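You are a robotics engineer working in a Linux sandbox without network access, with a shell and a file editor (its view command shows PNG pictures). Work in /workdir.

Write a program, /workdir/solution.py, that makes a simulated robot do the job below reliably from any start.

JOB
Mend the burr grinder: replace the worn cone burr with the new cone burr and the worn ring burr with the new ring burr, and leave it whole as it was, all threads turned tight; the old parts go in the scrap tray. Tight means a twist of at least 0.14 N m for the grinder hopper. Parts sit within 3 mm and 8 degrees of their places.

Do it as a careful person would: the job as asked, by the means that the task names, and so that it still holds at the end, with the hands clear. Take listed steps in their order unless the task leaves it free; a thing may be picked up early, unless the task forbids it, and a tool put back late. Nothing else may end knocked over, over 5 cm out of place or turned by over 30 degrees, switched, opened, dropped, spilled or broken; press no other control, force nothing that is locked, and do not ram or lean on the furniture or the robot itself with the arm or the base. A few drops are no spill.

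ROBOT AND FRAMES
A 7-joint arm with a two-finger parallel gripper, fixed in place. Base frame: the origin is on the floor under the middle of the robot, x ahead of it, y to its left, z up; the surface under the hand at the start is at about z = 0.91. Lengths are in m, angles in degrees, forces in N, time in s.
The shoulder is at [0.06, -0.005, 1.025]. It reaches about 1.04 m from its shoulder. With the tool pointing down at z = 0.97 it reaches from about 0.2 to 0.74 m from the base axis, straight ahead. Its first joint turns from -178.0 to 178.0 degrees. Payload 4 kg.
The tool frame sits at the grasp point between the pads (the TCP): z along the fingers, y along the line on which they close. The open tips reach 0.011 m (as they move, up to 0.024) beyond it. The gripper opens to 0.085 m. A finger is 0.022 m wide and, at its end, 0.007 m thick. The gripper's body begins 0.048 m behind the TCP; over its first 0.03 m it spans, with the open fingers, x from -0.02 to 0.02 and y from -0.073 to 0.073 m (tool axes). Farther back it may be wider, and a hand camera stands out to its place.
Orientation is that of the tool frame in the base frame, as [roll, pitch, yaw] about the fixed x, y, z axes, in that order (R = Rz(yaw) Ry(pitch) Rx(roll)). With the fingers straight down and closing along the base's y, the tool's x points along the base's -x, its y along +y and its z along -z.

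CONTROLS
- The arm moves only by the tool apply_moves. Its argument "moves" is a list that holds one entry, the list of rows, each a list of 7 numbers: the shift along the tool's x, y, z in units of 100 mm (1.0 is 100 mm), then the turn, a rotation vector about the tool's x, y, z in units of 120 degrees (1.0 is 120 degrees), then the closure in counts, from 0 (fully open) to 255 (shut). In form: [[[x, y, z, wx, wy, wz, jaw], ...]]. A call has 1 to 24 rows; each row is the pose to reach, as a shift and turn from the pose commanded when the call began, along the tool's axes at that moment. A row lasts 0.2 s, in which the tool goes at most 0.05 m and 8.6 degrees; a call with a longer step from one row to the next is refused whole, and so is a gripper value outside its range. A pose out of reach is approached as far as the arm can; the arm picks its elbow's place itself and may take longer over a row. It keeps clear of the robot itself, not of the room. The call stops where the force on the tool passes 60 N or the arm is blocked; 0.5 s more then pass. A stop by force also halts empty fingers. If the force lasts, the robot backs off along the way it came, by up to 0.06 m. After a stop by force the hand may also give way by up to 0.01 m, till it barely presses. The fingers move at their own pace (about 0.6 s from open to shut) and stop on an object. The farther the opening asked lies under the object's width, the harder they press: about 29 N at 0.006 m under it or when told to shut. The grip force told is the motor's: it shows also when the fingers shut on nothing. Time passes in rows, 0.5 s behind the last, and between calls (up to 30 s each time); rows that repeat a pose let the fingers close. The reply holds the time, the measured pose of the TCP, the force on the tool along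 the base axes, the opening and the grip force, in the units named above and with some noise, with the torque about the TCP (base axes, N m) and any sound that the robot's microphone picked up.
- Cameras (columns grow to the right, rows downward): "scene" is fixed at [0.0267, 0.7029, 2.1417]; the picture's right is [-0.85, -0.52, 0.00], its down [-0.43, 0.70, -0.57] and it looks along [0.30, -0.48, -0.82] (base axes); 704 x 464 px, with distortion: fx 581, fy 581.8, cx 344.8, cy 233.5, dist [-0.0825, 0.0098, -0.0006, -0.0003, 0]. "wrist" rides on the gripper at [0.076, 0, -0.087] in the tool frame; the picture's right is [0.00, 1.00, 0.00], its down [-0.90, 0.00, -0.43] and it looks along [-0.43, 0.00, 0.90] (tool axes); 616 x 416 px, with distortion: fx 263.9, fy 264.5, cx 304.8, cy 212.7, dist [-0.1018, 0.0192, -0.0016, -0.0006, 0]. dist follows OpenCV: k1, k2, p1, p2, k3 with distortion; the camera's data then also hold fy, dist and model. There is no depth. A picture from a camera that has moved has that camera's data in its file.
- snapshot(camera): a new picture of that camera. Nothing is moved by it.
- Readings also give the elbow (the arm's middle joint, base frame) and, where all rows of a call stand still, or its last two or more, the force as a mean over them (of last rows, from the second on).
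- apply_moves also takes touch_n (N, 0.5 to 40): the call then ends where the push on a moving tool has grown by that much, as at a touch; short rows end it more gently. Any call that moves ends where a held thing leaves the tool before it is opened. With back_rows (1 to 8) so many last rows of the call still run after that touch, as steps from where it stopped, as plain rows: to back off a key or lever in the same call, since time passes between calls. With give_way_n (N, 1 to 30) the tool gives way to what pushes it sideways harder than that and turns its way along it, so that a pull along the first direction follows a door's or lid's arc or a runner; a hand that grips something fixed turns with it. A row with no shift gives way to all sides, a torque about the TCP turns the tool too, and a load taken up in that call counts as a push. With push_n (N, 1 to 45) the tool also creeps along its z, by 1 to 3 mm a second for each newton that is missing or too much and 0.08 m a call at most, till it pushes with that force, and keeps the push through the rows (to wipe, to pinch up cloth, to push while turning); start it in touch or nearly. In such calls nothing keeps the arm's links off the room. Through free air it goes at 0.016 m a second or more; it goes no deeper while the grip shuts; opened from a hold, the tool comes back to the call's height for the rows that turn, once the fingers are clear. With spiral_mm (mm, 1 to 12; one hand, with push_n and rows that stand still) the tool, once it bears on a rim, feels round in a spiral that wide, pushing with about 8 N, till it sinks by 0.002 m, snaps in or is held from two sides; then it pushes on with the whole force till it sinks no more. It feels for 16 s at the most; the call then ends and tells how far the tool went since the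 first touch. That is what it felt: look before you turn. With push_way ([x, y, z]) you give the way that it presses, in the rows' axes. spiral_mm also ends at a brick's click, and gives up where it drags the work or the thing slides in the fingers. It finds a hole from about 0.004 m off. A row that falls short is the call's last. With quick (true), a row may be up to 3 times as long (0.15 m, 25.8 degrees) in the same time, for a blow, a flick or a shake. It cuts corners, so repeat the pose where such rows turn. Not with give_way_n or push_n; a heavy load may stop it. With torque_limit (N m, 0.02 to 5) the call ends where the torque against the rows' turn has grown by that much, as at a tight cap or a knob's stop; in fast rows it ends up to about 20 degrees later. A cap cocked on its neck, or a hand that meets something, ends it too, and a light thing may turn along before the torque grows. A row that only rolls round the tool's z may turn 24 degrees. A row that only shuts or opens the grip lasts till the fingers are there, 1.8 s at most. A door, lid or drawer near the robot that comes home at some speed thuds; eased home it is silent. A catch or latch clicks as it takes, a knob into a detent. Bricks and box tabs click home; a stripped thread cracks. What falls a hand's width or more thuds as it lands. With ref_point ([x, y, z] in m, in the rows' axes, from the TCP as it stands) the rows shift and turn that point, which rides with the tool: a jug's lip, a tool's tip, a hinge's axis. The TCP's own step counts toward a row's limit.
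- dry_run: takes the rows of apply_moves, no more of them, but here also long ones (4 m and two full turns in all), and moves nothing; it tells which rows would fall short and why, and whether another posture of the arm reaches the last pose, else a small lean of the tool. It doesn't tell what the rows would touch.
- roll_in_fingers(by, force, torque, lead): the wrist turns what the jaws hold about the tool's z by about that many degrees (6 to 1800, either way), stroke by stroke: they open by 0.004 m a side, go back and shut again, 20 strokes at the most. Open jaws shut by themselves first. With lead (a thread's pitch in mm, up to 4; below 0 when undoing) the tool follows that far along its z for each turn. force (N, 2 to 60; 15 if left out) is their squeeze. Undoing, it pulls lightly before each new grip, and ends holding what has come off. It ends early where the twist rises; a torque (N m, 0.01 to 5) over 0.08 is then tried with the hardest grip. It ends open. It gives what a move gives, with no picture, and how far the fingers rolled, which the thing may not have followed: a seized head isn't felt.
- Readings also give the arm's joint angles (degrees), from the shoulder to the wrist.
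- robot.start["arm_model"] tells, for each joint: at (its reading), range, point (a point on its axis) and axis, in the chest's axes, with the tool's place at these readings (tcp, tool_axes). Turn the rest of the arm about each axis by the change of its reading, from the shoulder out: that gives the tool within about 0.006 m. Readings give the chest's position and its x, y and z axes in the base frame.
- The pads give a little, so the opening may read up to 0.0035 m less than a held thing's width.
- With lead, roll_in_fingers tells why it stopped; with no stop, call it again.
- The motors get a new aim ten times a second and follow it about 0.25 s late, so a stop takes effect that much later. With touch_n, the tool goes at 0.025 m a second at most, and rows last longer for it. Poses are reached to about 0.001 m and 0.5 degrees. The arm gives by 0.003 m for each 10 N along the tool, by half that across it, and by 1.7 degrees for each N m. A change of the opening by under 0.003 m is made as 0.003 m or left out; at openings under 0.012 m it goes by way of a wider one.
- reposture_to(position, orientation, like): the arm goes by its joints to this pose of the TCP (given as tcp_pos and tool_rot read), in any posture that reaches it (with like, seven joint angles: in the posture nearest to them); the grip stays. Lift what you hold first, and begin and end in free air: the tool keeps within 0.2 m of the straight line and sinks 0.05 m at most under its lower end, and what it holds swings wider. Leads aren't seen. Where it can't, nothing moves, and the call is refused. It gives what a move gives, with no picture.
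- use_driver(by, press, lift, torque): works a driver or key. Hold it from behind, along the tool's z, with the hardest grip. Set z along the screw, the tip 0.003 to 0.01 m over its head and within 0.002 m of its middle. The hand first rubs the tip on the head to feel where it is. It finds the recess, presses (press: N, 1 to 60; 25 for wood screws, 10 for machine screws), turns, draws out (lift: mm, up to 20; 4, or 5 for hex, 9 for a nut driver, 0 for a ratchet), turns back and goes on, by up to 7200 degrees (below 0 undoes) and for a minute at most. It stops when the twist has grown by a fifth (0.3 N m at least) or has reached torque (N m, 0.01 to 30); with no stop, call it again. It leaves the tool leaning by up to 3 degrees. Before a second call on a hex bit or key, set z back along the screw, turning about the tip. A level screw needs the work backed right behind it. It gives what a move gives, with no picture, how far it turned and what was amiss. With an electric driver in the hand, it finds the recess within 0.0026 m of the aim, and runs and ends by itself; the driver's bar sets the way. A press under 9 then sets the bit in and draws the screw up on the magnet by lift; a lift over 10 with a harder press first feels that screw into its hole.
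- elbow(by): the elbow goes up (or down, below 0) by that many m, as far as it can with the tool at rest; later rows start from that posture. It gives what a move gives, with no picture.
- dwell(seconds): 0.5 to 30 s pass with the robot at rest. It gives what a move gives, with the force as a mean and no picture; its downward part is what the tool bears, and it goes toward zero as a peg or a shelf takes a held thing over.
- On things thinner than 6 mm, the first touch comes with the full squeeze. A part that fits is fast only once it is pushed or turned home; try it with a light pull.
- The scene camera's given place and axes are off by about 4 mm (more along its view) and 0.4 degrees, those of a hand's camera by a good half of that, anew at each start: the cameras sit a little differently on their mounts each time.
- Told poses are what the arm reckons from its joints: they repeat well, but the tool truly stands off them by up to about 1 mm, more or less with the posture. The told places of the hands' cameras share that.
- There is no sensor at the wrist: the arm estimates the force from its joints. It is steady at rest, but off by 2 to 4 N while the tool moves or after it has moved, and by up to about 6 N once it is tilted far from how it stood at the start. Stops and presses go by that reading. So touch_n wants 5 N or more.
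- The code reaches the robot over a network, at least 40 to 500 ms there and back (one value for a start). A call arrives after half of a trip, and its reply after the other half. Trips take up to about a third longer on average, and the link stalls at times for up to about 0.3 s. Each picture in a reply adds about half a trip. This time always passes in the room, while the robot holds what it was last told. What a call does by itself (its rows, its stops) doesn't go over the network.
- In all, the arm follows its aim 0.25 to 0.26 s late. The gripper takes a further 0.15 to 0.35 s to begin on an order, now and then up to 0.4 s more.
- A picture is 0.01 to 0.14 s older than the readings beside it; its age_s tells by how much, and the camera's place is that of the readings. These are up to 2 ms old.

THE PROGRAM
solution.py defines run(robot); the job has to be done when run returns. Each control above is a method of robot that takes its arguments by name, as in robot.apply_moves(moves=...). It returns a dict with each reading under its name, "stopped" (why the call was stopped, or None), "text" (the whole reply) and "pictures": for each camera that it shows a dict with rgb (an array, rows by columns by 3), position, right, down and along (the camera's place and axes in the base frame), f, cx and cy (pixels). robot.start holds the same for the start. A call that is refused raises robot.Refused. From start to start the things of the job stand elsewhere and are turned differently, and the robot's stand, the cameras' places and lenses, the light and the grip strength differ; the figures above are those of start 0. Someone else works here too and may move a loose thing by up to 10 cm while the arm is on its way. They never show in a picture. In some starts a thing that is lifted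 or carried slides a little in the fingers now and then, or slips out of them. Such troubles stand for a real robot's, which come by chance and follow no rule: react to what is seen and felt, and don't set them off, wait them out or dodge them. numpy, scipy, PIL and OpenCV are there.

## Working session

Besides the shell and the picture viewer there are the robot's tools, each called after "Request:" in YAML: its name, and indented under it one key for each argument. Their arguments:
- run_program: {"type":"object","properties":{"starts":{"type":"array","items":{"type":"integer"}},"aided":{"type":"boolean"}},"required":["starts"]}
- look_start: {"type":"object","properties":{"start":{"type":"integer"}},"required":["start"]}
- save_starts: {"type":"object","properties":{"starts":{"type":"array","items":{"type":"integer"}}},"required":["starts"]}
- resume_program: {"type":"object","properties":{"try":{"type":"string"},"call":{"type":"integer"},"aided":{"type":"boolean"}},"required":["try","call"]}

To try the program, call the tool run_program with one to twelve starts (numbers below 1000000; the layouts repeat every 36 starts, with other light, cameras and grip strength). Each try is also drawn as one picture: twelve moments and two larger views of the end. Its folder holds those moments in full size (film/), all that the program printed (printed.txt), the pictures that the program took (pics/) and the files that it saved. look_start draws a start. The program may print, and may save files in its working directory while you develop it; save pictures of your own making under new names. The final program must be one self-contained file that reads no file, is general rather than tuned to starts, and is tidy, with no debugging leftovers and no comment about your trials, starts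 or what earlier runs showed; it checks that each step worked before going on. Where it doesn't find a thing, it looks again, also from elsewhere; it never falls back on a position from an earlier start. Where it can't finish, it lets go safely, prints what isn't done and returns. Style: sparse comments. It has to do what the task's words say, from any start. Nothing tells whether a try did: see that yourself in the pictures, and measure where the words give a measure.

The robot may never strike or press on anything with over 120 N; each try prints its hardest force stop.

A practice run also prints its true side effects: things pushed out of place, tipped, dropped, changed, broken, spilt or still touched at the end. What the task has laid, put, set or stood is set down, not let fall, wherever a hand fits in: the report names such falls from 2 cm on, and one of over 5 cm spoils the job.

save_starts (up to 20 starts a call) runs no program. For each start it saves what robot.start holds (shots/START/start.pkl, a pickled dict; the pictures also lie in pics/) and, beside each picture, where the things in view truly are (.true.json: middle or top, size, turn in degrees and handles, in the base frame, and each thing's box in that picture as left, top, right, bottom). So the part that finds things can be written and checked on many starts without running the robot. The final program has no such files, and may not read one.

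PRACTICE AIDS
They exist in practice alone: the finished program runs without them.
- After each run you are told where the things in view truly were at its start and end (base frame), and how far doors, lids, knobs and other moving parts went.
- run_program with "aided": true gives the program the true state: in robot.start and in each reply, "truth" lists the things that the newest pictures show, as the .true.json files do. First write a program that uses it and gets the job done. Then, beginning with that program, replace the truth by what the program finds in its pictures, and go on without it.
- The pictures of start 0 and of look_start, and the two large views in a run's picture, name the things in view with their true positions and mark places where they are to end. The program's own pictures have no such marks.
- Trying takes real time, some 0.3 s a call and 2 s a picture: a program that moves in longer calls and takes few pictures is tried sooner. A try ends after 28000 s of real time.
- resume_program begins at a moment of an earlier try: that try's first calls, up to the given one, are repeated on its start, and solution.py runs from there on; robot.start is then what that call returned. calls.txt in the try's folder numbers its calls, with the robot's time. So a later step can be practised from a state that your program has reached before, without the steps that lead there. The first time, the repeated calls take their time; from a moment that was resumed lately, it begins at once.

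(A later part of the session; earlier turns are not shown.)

View /tmp/tray142.png

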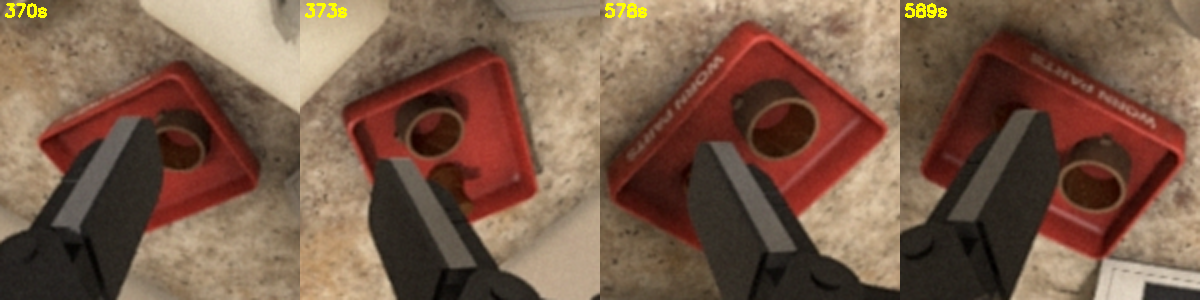

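Request:
run_program:
  starts: [148,149,150,151,152,153,154,155,156,157,158,159]

```text
start 148: the program ran to its end; ended at 500 s after 228 calls; force stops 0; side effects: none; picture: runs/054_start148/film.png
truly, at the start (base frame, m): new cone burr middle [0.576, 0.251, 0.932], turned -96.0 degrees; new ring burr middle [0.245, 0.192, 0.923], turned -78.0 degrees; grinder hopper middle [0.45, 0.05, 1.099], turned -90.0 degrees; scrap tray top [0.404, -0.176, 0.914], turned -83.0 degrees; burr grinder middle [0.438, 0.05, 0.994], turned -90.0 degrees; spares pad middle [0.38, 0.25, 0.912], turned -90.0 degrees; scrap tray middle [0.404, -0.176, 0.924], turned -83.0 degrees; grinder leaflet middle [0.66, -0.025, 1.043], turned -85.0 degrees
truly, at the end (base frame, m): new cone burr middle [0.45, 0.05, 1.082], turned -29.0 degrees; new ring burr middle [0.45, 0.05, 1.073], turned -92.0 degrees; grinder hopper middle [0.45, 0.05, 1.099], turned -155.0 degrees; worn cone burr middle [0.401, -0.144, 0.936], turned 177.0 degrees; worn ring burr middle [0.407, -0.206, 0.927], turned 169.0 degrees; scrap tray top [0.404, -0.177, 0.914], turned -83.0 degrees; burr grinder middle [0.438, 0.05, 0.994], turned -90.0 degrees; grinder leaflet middle [0.66, -0.025, 1.043], turned -85.0 degrees; spares pad middle [0.38, 0.25, 0.912], turned -90.0 degrees; scrap tray middle [0.404, -0.177, 0.924], turned -83.0 degrees
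truly, parts that move: tap lever turns from 0 (shut) to 40 (open) degrees: 0 at the start, 0 to 0 on the way, 0 at the end
The grinder is mended.

start 149: the program ran to its end; ended at 551 s after 231 calls; force stops 0; side effects: none; picture: runs/054_start149/film.png
truly, at the start (base frame, m): new cone burr middle [0.584, 0.17, 0.932], turned -156.0 degrees; new ring burr middle [0.681, 0.254, 0.923], turned -118.0 degrees; grinder hopper middle [0.6, 0.05, 1.099], turned -90.0 degrees; scrap tray top [0.503, -0.149, 0.914], turned -105.0 degrees; burr grinder middle [0.588, 0.05, 0.994], turned -90.0 degrees; scrap tray middle [0.503, -0.149, 0.924], turned -105.0 degrees; spares pad middle [0.53, 0.25, 0.912], turned -90.0 degrees
truly, at the end (base frame, m): new cone burr middle [0.6, 0.05, 1.082], turned -150.0 degrees; new ring burr middle [0.6, 0.05, 1.073], turned -90.0 degrees; grinder hopper middle [0.6, 0.05, 1.099], turned -147.0 degrees; worn cone burr middle [0.495, -0.179, 0.936], turned -23.0 degrees; worn ring burr middle [0.512, -0.119, 0.927], turned 144.0 degrees; scrap tray top [0.503, -0.149, 0.914], turned -105.0 degrees; burr grinder middle [0.587, 0.05, 0.994], turned -90.0 degrees; grinder leaflet middle [0.81, -0.032, 1.043], turned -87.0 degrees; spares pad middle [0.53, 0.25, 0.912], turned -90.0 degrees; scrap tray middle [0.503, -0.149, 0.924], turned -105.0 degrees
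The grinder is mended.

start 150: the program ran to its end; ended at 550 s after 237 calls; force stops 0; side effects: none; picture: runs/054_start150/film.png
truly, at the start (base frame, m): new cone burr middle [0.106, 0.382, 0.932], turned 170.0 degrees; new ring burr middle [0.073, 0.627, 0.923], turned -159.0 degrees; grinder hopper middle [0.318, 0.46, 1.099], turned -45.0 degrees; scrap tray top [0.428, 0.338, 0.914], turned -58.0 degrees; scrap tray middle [0.428, 0.338, 0.924], turned -58.0 degrees; burr grinder middle [0.309, 0.451, 0.994], turned -45.0 degrees
truly, at the end (base frame, m): new cone burr middle [0.318, 0.46, 1.082], turned -167.0 degrees; new ring burr middle [0.318, 0.459, 1.073], turned 134.0 degrees; grinder hopper middle [0.318, 0.46, 1.099], turned -100.0 degrees; worn cone burr middle [0.412, 0.365, 0.936], turned -179.0 degrees; worn ring burr middle [0.443, 0.311, 0.927], turned -165.0 degrees; scrap tray top [0.428, 0.338, 0.914], turned -58.0 degrees; burr grinder middle [0.309, 0.451, 0.994], turned -45.0 degrees; grinder leaflet middle [0.447, 0.63, 1.043], turned -45.0 degrees; scrap tray middle [0.428, 0.338, 0.924], turned -58.0 degrees; spares pad middle [0.127, 0.552, 0.912], turned -45.0 degrees
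truly, parts that move: tap spout turns from 0 (shut) to 60 (open) degrees: 0 at the start, 0 to 0 on the way, 0 at the end; tap lever turns from 0 (shut) to 40 (open) degrees: 0 at the start, 0 to 0 on the way, 0 at the end
The grinder is mended.

start 151: the program ran to its end; ended at 602 s after 252 calls; force stops 0; side effects: none; picture: runs/054_start151/film.png
truly, at the start (base frame, m): new cone burr middle [0.292, 0.247, 0.935], turned 108.0 degrees; new ring burr middle [0.469, 0.334, 0.923], turned -35.0 degrees; grinder hopper middle [0.45, 0.1, 1.099], turned -90.0 degrees; scrap tray top [0.439, -0.111, 0.914], turned -88.0 degrees; scrap tray middle [0.439, -0.111, 0.924], turned -88.0 degrees; burr grinder middle [0.438, 0.1, 0.994], turned -90.0 degrees; grinder leaflet middle [0.649, 0.155, 1.043], turned -86.0 degrees
truly, at the end (base frame, m): new cone burr middle [0.45, 0.1, 1.082], turned 150.0 degrees; new ring burr middle [0.45, 0.1, 1.073], turned -90.0 degrees; grinder hopper middle [0.45, 0.1, 1.099], turned -147.0 degrees; worn cone burr middle [0.439, -0.079, 0.936], turned 168.0 degrees; worn ring burr middle [0.441, -0.141, 0.927], turned 0.0 degrees; scrap tray top [0.439, -0.111, 0.914], turned -88.0 degrees; burr grinder middle [0.438, 0.1, 0.994], turned -90.0 degrees; grinder leaflet middle [0.649, 0.155, 1.043], turned -86.0 degrees; scrap tray middle [0.439, -0.111, 0.924], turned -88.0 degrees; spares pad middle [0.308, 0.301, 0.912], turned -127.0 degrees
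truly, parts that move: tap lever turns from 0 (shut) to 40 (open) degrees: 0 at the start, 0 to 0 on the way, 0 at the end; tap spout turns from 0 (shut) to 60 (open) degrees: 0 at the start, 0 to 0 on the way, 0 at the end
The grinder is mended.

start 152: the program ran to its end; ended at 568 s after 245 calls; force stops 0; side effects: none; picture: runs/054_start152/film.png
truly, at the start (base frame, m): new cone burr middle [0.634, -0.205, 0.932], turned -27.0 degrees; new ring burr middle [0.275, -0.042, 0.923], turned -152.0 degrees; grinder hopper middle [0.354, -0.283, 1.099], turned -135.0 degrees; scrap tray top [0.148, -0.332, 0.914], turned -144.0 degrees; spares pad middle [0.445, -0.092, 0.912], turned -135.0 degrees; burr grinder middle [0.345, -0.274, 0.994], turned -135.0 degrees; grinder leaflet middle [0.476, -0.429, 1.043], turned -135.0 degrees; scrap tray middle [0.148, -0.332, 0.924], turned -144.0 degrees
truly, at the end (base frame, m): new cone burr middle [0.353, -0.283, 1.082], turned -135.0 degrees; new ring burr middle [0.354, -0.283, 1.073], turned -136.0 degrees; grinder hopper middle [0.354, -0.283, 1.099], turned 162.0 degrees; worn cone burr middle [0.124, -0.352, 0.936], turned -55.0 degrees; worn ring burr middle [0.173, -0.315, 0.927], turned 134.0 degrees; scrap tray top [0.148, -0.332, 0.914], turned -144.0 degrees; burr grinder middle [0.345, -0.274, 0.994], turned -135.0 degrees; grinder leaflet middle [0.476, -0.429, 1.043], turned -135.0 degrees; scrap tray middle [0.148, -0.332, 0.924], turned -144.0 degrees; spares pad middle [0.445, -0.092, 0.912], turned -135.0 degrees
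truly, parts that move: tap spout turns from 0 (shut) to 60 (open) degrees: 0 at the start, 0 to 0 on the way, 0 at the end; tap lever turns from 0 (shut) to 40 (open) degrees: 0 at the start, 0 to 0 on the way, 0 at the end
The grinder is mended.

start 153: the program ran to its end; ended at 584 s after 258 calls; force stops 0; side effects: none; picture: runs/054_start153/film.png
truly, at the start (base frame, m): new cone burr middle [0.468, -0.282, 0.932], turned 80.0 degrees; new ring burr middle [0.273, -0.164, 0.923], turned 165.0 degrees; grinder hopper middle [0.283, -0.354, 1.099], turned -135.0 degrees; scrap tray top [0.165, -0.471, 0.914], turned -133.0 degrees; spares pad middle [0.375, -0.163, 0.912], turned -135.0 degrees; burr grinder middle [0.274, -0.345, 0.994], turned -135.0 degrees
truly, at the end (base frame, m): new cone burr middle [0.283, -0.353, 1.082], turned 105.0 degrees; new ring burr middle [0.283, -0.354, 1.073], turned -134.0 degrees; grinder hopper middle [0.283, -0.354, 1.099], turned 167.0 degrees; worn cone burr middle [0.187, -0.448, 0.936], turned 171.0 degrees; worn ring burr middle [0.145, -0.494, 0.927], turned 144.0 degrees; scrap tray top [0.165, -0.471, 0.914], turned -133.0 degrees; burr grinder middle [0.274, -0.345, 0.994], turned -135.0 degrees; grinder leaflet middle [0.333, -0.573, 1.043], turned -138.0 degrees; scrap tray middle [0.165, -0.471, 0.924], turned -133.0 degrees; spares pad middle [0.375, -0.163, 0.912], turned -135.0 degrees
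truly, parts that move: tap lever turns from 0 (shut) to 40 (open) degrees: 0 at the start, 0 to 0 on the way, 0 at the end
Trying again to fit the new ring burr: the new ring burr is no longer where it was seen.
The grinder is mended.

start 154: the program ran to its end; ended at 527 s after 233 calls; force stops 0; side effects: none; picture: runs/054_start154/film.png
truly, at the start (base frame, m): new cone burr middle [0.464, 0.237, 0.936], turned -145.0 degrees; new ring burr middle [0.608, 0.24, 0.923], turned -13.0 degrees; grinder hopper middle [0.55, 0.1, 1.099], turned -90.0 degrees; scrap tray top [0.538, -0.059, 0.914], turned -96.0 degrees; burr grinder middle [0.538, 0.1, 0.994], turned -90.0 degrees; scrap tray middle [0.538, -0.059, 0.924], turned -96.0 degrees; spares pad middle [0.462, 0.259, 0.912], turned -118.0 degrees; grinder leaflet middle [0.78, 0.073, 1.043], turned -91.0 degrees
truly, at the end (base frame, m): new cone burr middle [0.55, 0.1, 1.082], turned -90.0 degrees; new ring burr middle [0.55, 0.1, 1.073], turned -91.0 degrees; grinder hopper middle [0.55, 0.1, 1.099], turned -149.0 degrees; worn cone burr middle [0.539, -0.029, 0.936], turned 137.0 degrees; worn ring burr middle [0.533, -0.09, 0.927], turned -11.0 degrees; scrap tray top [0.538, -0.059, 0.914], turned -96.0 degrees; burr grinder middle [0.538, 0.1, 0.994], turned -90.0 degrees; grinder leaflet middle [0.78, 0.073, 1.043], turned -91.0 degrees; scrap tray middle [0.538, -0.059, 0.924], turned -96.0 degrees; spares pad middle [0.462, 0.259, 0.912], turned -118.0 degrees
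The grinder is mended.

start 155: the program ran to its end; ended at 661 s after 281 calls; force stops 0; side effects: none; picture: runs/054_start155/film.png
truly, at the start (base frame, m): new cone burr middle [0.497, -0.333, 0.932], turned 21.0 degrees; new ring burr middle [0.344, -0.147, 0.927], turned -6.0 degrees; grinder hopper middle [0.354, -0.354, 1.099], turned -135.0 degrees; worn cone burr middle [0.354, -0.354, 1.082], turned -135.0 degrees; worn ring burr middle [0.354, -0.354, 1.073], turned -135.0 degrees; scrap tray top [0.228, -0.47, 0.914], turned -126.0 degrees; spares pad middle [0.387, -0.177, 0.912], turned -134.0 degrees
truly, at the end (base frame, m): new cone burr middle [0.354, -0.353, 1.082], turned 45.0 degrees; new ring burr middle [0.353, -0.354, 1.073], turned 42.0 degrees; grinder hopper middle [0.354, -0.354, 1.099], turned 169.0 degrees; worn cone burr middle [0.246, -0.446, 0.936], turned 148.0 degrees; worn ring burr middle [0.21, -0.495, 0.927], turned -39.0 degrees; scrap tray top [0.228, -0.47, 0.914], turned -126.0 degrees; burr grinder middle [0.345, -0.345, 0.994], turned -135.0 degrees; grinder leaflet middle [0.405, -0.595, 1.043], turned -134.0 degrees; scrap tray middle [0.228, -0.47, 0.924], turned -126.0 degrees; spares pad middle [0.387, -0.177, 0.912], turned -134.0 degrees
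truly, parts that move: sink unit cupboard door turns from 0 (shut) to 94 (open) degrees: 0 at the start, 0 to 0 on the way, 0 at the end; tap lever turns from 0 (shut) to 40 (open) degrees: 0 at the start, 0 to 0 on the way, 0 at the end
Trying again to fit the new cone burr: the new cone burr is no longer where it was seen.
The grinder is mended.

start 156: the program ran to its end; ended at 576 s after 237 calls; force stops 0; side effects: none; picture: runs/054_start156/film.png
truly, at the start (base frame, m): new cone burr middle [0.564, 0.108, 0.936], turned -70.0 degrees; new ring burr middle [0.603, 0.23, 0.923], turned -33.0 degrees; grinder hopper middle [0.55, -0.05, 1.099], turned -90.0 degrees; scrap tray top [0.46, -0.224, 0.914], turned -79.0 degrees; burr grinder middle [0.538, -0.05, 0.994], turned -90.0 degrees; spares pad middle [0.527, 0.147, 0.912], turned -114.0 degrees; scrap tray middle [0.46, -0.224, 0.924], turned -79.0 degrees; grinder leaflet middle [0.772, -0.035, 1.043], turned -94.0 degrees
truly, at the end (base frame, m): new cone burr middle [0.55, -0.05, 1.082], turned -29.0 degrees; new ring burr middle [0.55, -0.05, 1.073], turned -91.0 degrees; grinder hopper middle [0.55, -0.05, 1.099], turned -151.0 degrees; worn cone burr middle [0.465, -0.255, 0.936], turned 28.0 degrees; worn ring burr middle [0.453, -0.195, 0.927], turned 34.0 degrees; scrap tray top [0.46, -0.224, 0.914], turned -79.0 degrees; burr grinder middle [0.538, -0.05, 0.994], turned -90.0 degrees; grinder leaflet middle [0.772, -0.035, 1.043], turned -94.0 degrees; scrap tray middle [0.46, -0.224, 0.924], turned -79.0 degrees; spares pad middle [0.527, 0.147, 0.912], turned -114.0 degrees
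truly, parts that move: tap lever turns from 0 (shut) to 40 (open) degrees: 0 at the start, 0 to 0 on the way, 0 at the end
The grinder is mended.

start 157: the program ran to its end; ended at 554 s after 232 calls; force stops 0; side effects: none; picture: runs/054_start157/film.png
truly, at the start (base frame, m): new cone burr middle [0.547, 0.219, 0.932], turned 137.0 degrees; new ring burr middle [0.355, 0.198, 0.927], turned 56.0 degrees; grinder hopper middle [0.5, 0.0, 1.099], turned -90.0 degrees; scrap tray top [0.481, -0.239, 0.914], turned -114.0 degrees; burr grinder middle [0.488, 0.0, 0.994], turned -90.0 degrees; spares pad middle [0.368, 0.196, 0.912], turned -75.0 degrees; grinder leaflet middle [0.693, 0.016, 1.043], turned -94.0 degrees; scrap tray middle [0.481, -0.239, 0.924], turned -114.0 degrees
truly, at the end (base frame, m): new cone burr middle [0.5, 0.0, 1.082], turned -149.0 degrees; new ring burr middle [0.5, 0.0, 1.073], turned 89.0 degrees; grinder hopper middle [0.5, 0.0, 1.099], turned -147.0 degrees; worn cone burr middle [0.467, -0.266, 0.936], turned -23.0 degrees; worn ring burr middle [0.493, -0.21, 0.927], turned -15.0 degrees; scrap tray top [0.481, -0.239, 0.914], turned -114.0 degrees; burr grinder middle [0.487, 0.0, 0.994], turned -90.0 degrees; grinder leaflet middle [0.693, 0.016, 1.043], turned -94.0 degrees; scrap tray middle [0.481, -0.239, 0.924], turned -114.0 degrees; spares pad middle [0.369, 0.196, 0.912], turned -75.0 degrees
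truly, parts that move: tap spout turns from 0 (shut) to 60 (open) degrees: 0 at the start, 0 to 0 on the way, 0 at the end; tap lever turns from 0 (shut) to 40 (open) degrees: 0 at the start, 0 to 0 on the way, 0 at the end
The grinder is mended.

start 158: the program ran to its end; ended at 653 s after 302 calls; force stops 0; side effects: none; picture: runs/054_start158/film.png
truly, at the start (base frame, m): new cone burr middle [0.515, 0.241, 0.932], turned -74.0 degrees; new ring burr middle [0.575, 0.329, 0.923], turned -76.0 degrees; grinder hopper middle [0.45, 0.1, 1.099], turned -90.0 degrees; scrap tray top [0.467, -0.113, 0.914], turned -112.0 degrees; scrap tray middle [0.467, -0.113, 0.924], turned -112.0 degrees; burr grinder middle [0.438, 0.1, 0.994], turned -90.0 degrees; grinder leaflet middle [0.683, 0.046, 1.043], turned -90.0 degrees
truly, at the end (base frame, m): new cone burr middle [0.451, 0.1, 1.082], turned -32.0 degrees; new ring burr middle [0.451, 0.1, 1.073], turned -93.0 degrees; grinder hopper middle [0.451, 0.1, 1.099], turned -154.0 degrees; worn cone burr middle [0.479, -0.084, 0.936], turned -31.0 degrees; worn ring burr middle [0.457, -0.142, 0.927], turned -40.0 degrees; scrap tray top [0.467, -0.113, 0.914], turned -112.0 degrees; burr grinder middle [0.438, 0.1, 0.994], turned -90.0 degrees; grinder leaflet middle [0.683, 0.046, 1.043], turned -90.0 degrees; scrap tray middle [0.467, -0.113, 0.924], turned -112.0 degrees; spares pad middle [0.38, 0.3, 0.912], turned -90.0 degrees
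truly, parts that move: tap spout turns from 0 (shut) to 60 (open) degrees: 0 at the start, 0 to 0 on the way, 0 at the end; tap lever turns from 0 (shut) to 40 (open) degrees: 0 at the start, 0 to 0 on the way, 0 at the end
Trying again to fit the new ring burr: a part slipped out of the fingers.
The grinder is mended.

start 159: the program ran to its end; ended at 613 s after 231 calls; force stops 0; side effects: none; picture: runs/054_start159/film.png
truly, at the start (base frame, m): new cone burr middle [0.297, 0.366, 0.932], turned -167.0 degrees; new ring burr middle [0.222, 0.275, 0.923], turned 50.0 degrees; grinder hopper middle [0.424, 0.354, 1.099], turned -45.0 degrees; scrap tray top [0.455, 0.151, 0.914], turned -36.0 degrees; scrap tray middle [0.455, 0.151, 0.924], turned -36.0 degrees; burr grinder middle [0.415, 0.345, 0.994], turned -45.0 degrees; grinder leaflet middle [0.552, 0.504, 1.043], turned -42.0 degrees
truly, at the end (base frame, m): new cone burr middle [0.424, 0.354, 1.082], turned 15.0 degrees; new ring burr middle [0.424, 0.354, 1.073], turned 132.0 degrees; grinder hopper middle [0.424, 0.354, 1.099], turned -112.0 degrees; worn cone burr middle [0.431, 0.169, 0.936], turned 64.0 degrees; worn ring burr middle [0.48, 0.133, 0.927], turned 73.0 degrees; scrap tray top [0.455, 0.151, 0.914], turned -36.0 degrees; burr grinder middle [0.415, 0.345, 0.994], turned -45.0 degrees; grinder leaflet middle [0.552, 0.504, 1.043], turned -42.0 degrees; scrap tray middle [0.455, 0.151, 0.924], turned -36.0 degrees; spares pad middle [0.233, 0.445, 0.912], turned -45.0 degrees
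The grinder is mended.
```

View /workdir/runs/054_start158/film.png

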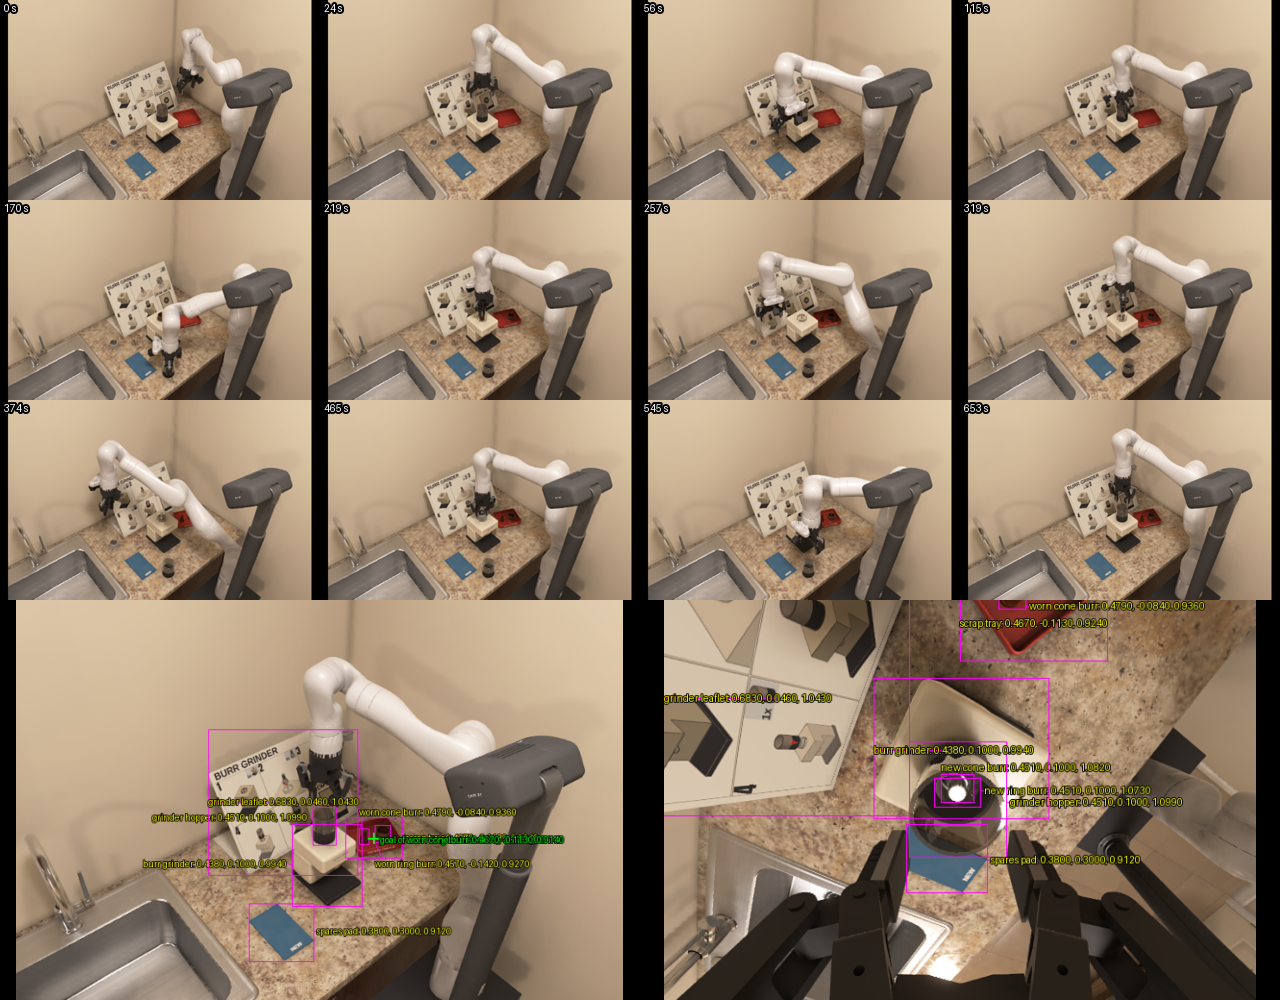

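```bash
cd /workdir && md5sum solution.py runs/054_start158/solution.py && grep -n -i "truth\|pickle\|imread\|imwrite\|json\|[^.a-z_ ]open(\| open(" solution.py; echo ---; grep -n "print(" solution.py; echo ---; grep -n "#" solution.py | grep -v -- "-----"; python -m pyflakes solution.py 2>&1 | head; cat runs/054_start1*/printed.txt | sort | uniq -c
```

```text
7f4068a43261b3f05056f04ae489684f  solution.py
7f4068a43261b3f05056f04ae489684f  runs/054_start158/solution.py
304:    def open(self, width=FULL_OPENING):
---
1732:            print(f"The {part.name} fell into the tray, where the fingers cannot get at it.")
1905:                print(f"Trying again to {steps[0][0]}: {trouble}.")
1915:            print(f"Could not withdraw: {error}.")
1916:        print(f"Stopped because {trouble}. Not done: {'; '.join(name for name, _ in steps)}.")
1918:        print("The grinder is mended.")
---
241:            # The tool lands round about the commanded pose, so a running mean recovers that.
1147:        # No wall runs through the counter that was seen, just in front of it, behind the grinder or by the robot.
1318:        options += [(point + UP * 0.004, back + side, 0, shape.width, 8) for side in (0, 180)]  # clears the tray's rim
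1377:        load = hand.load and hand.load.moved(np.eye(3), UP * 0.007)  # it may have slid down in the fingers
1813:        # The hexagon has play: turn against one side of it, then back to the middle.
python3.13: No module named pyflakes
     12 The grinder is mended.
      1 Trying again to fit the new cone burr: the new cone burr is no longer where it was seen.
      1 Trying again to fit the new ring burr: a part slipped out of the fingers.
      1 Trying again to fit the new ring burr: the new ring burr is no longer where it was seen.
```

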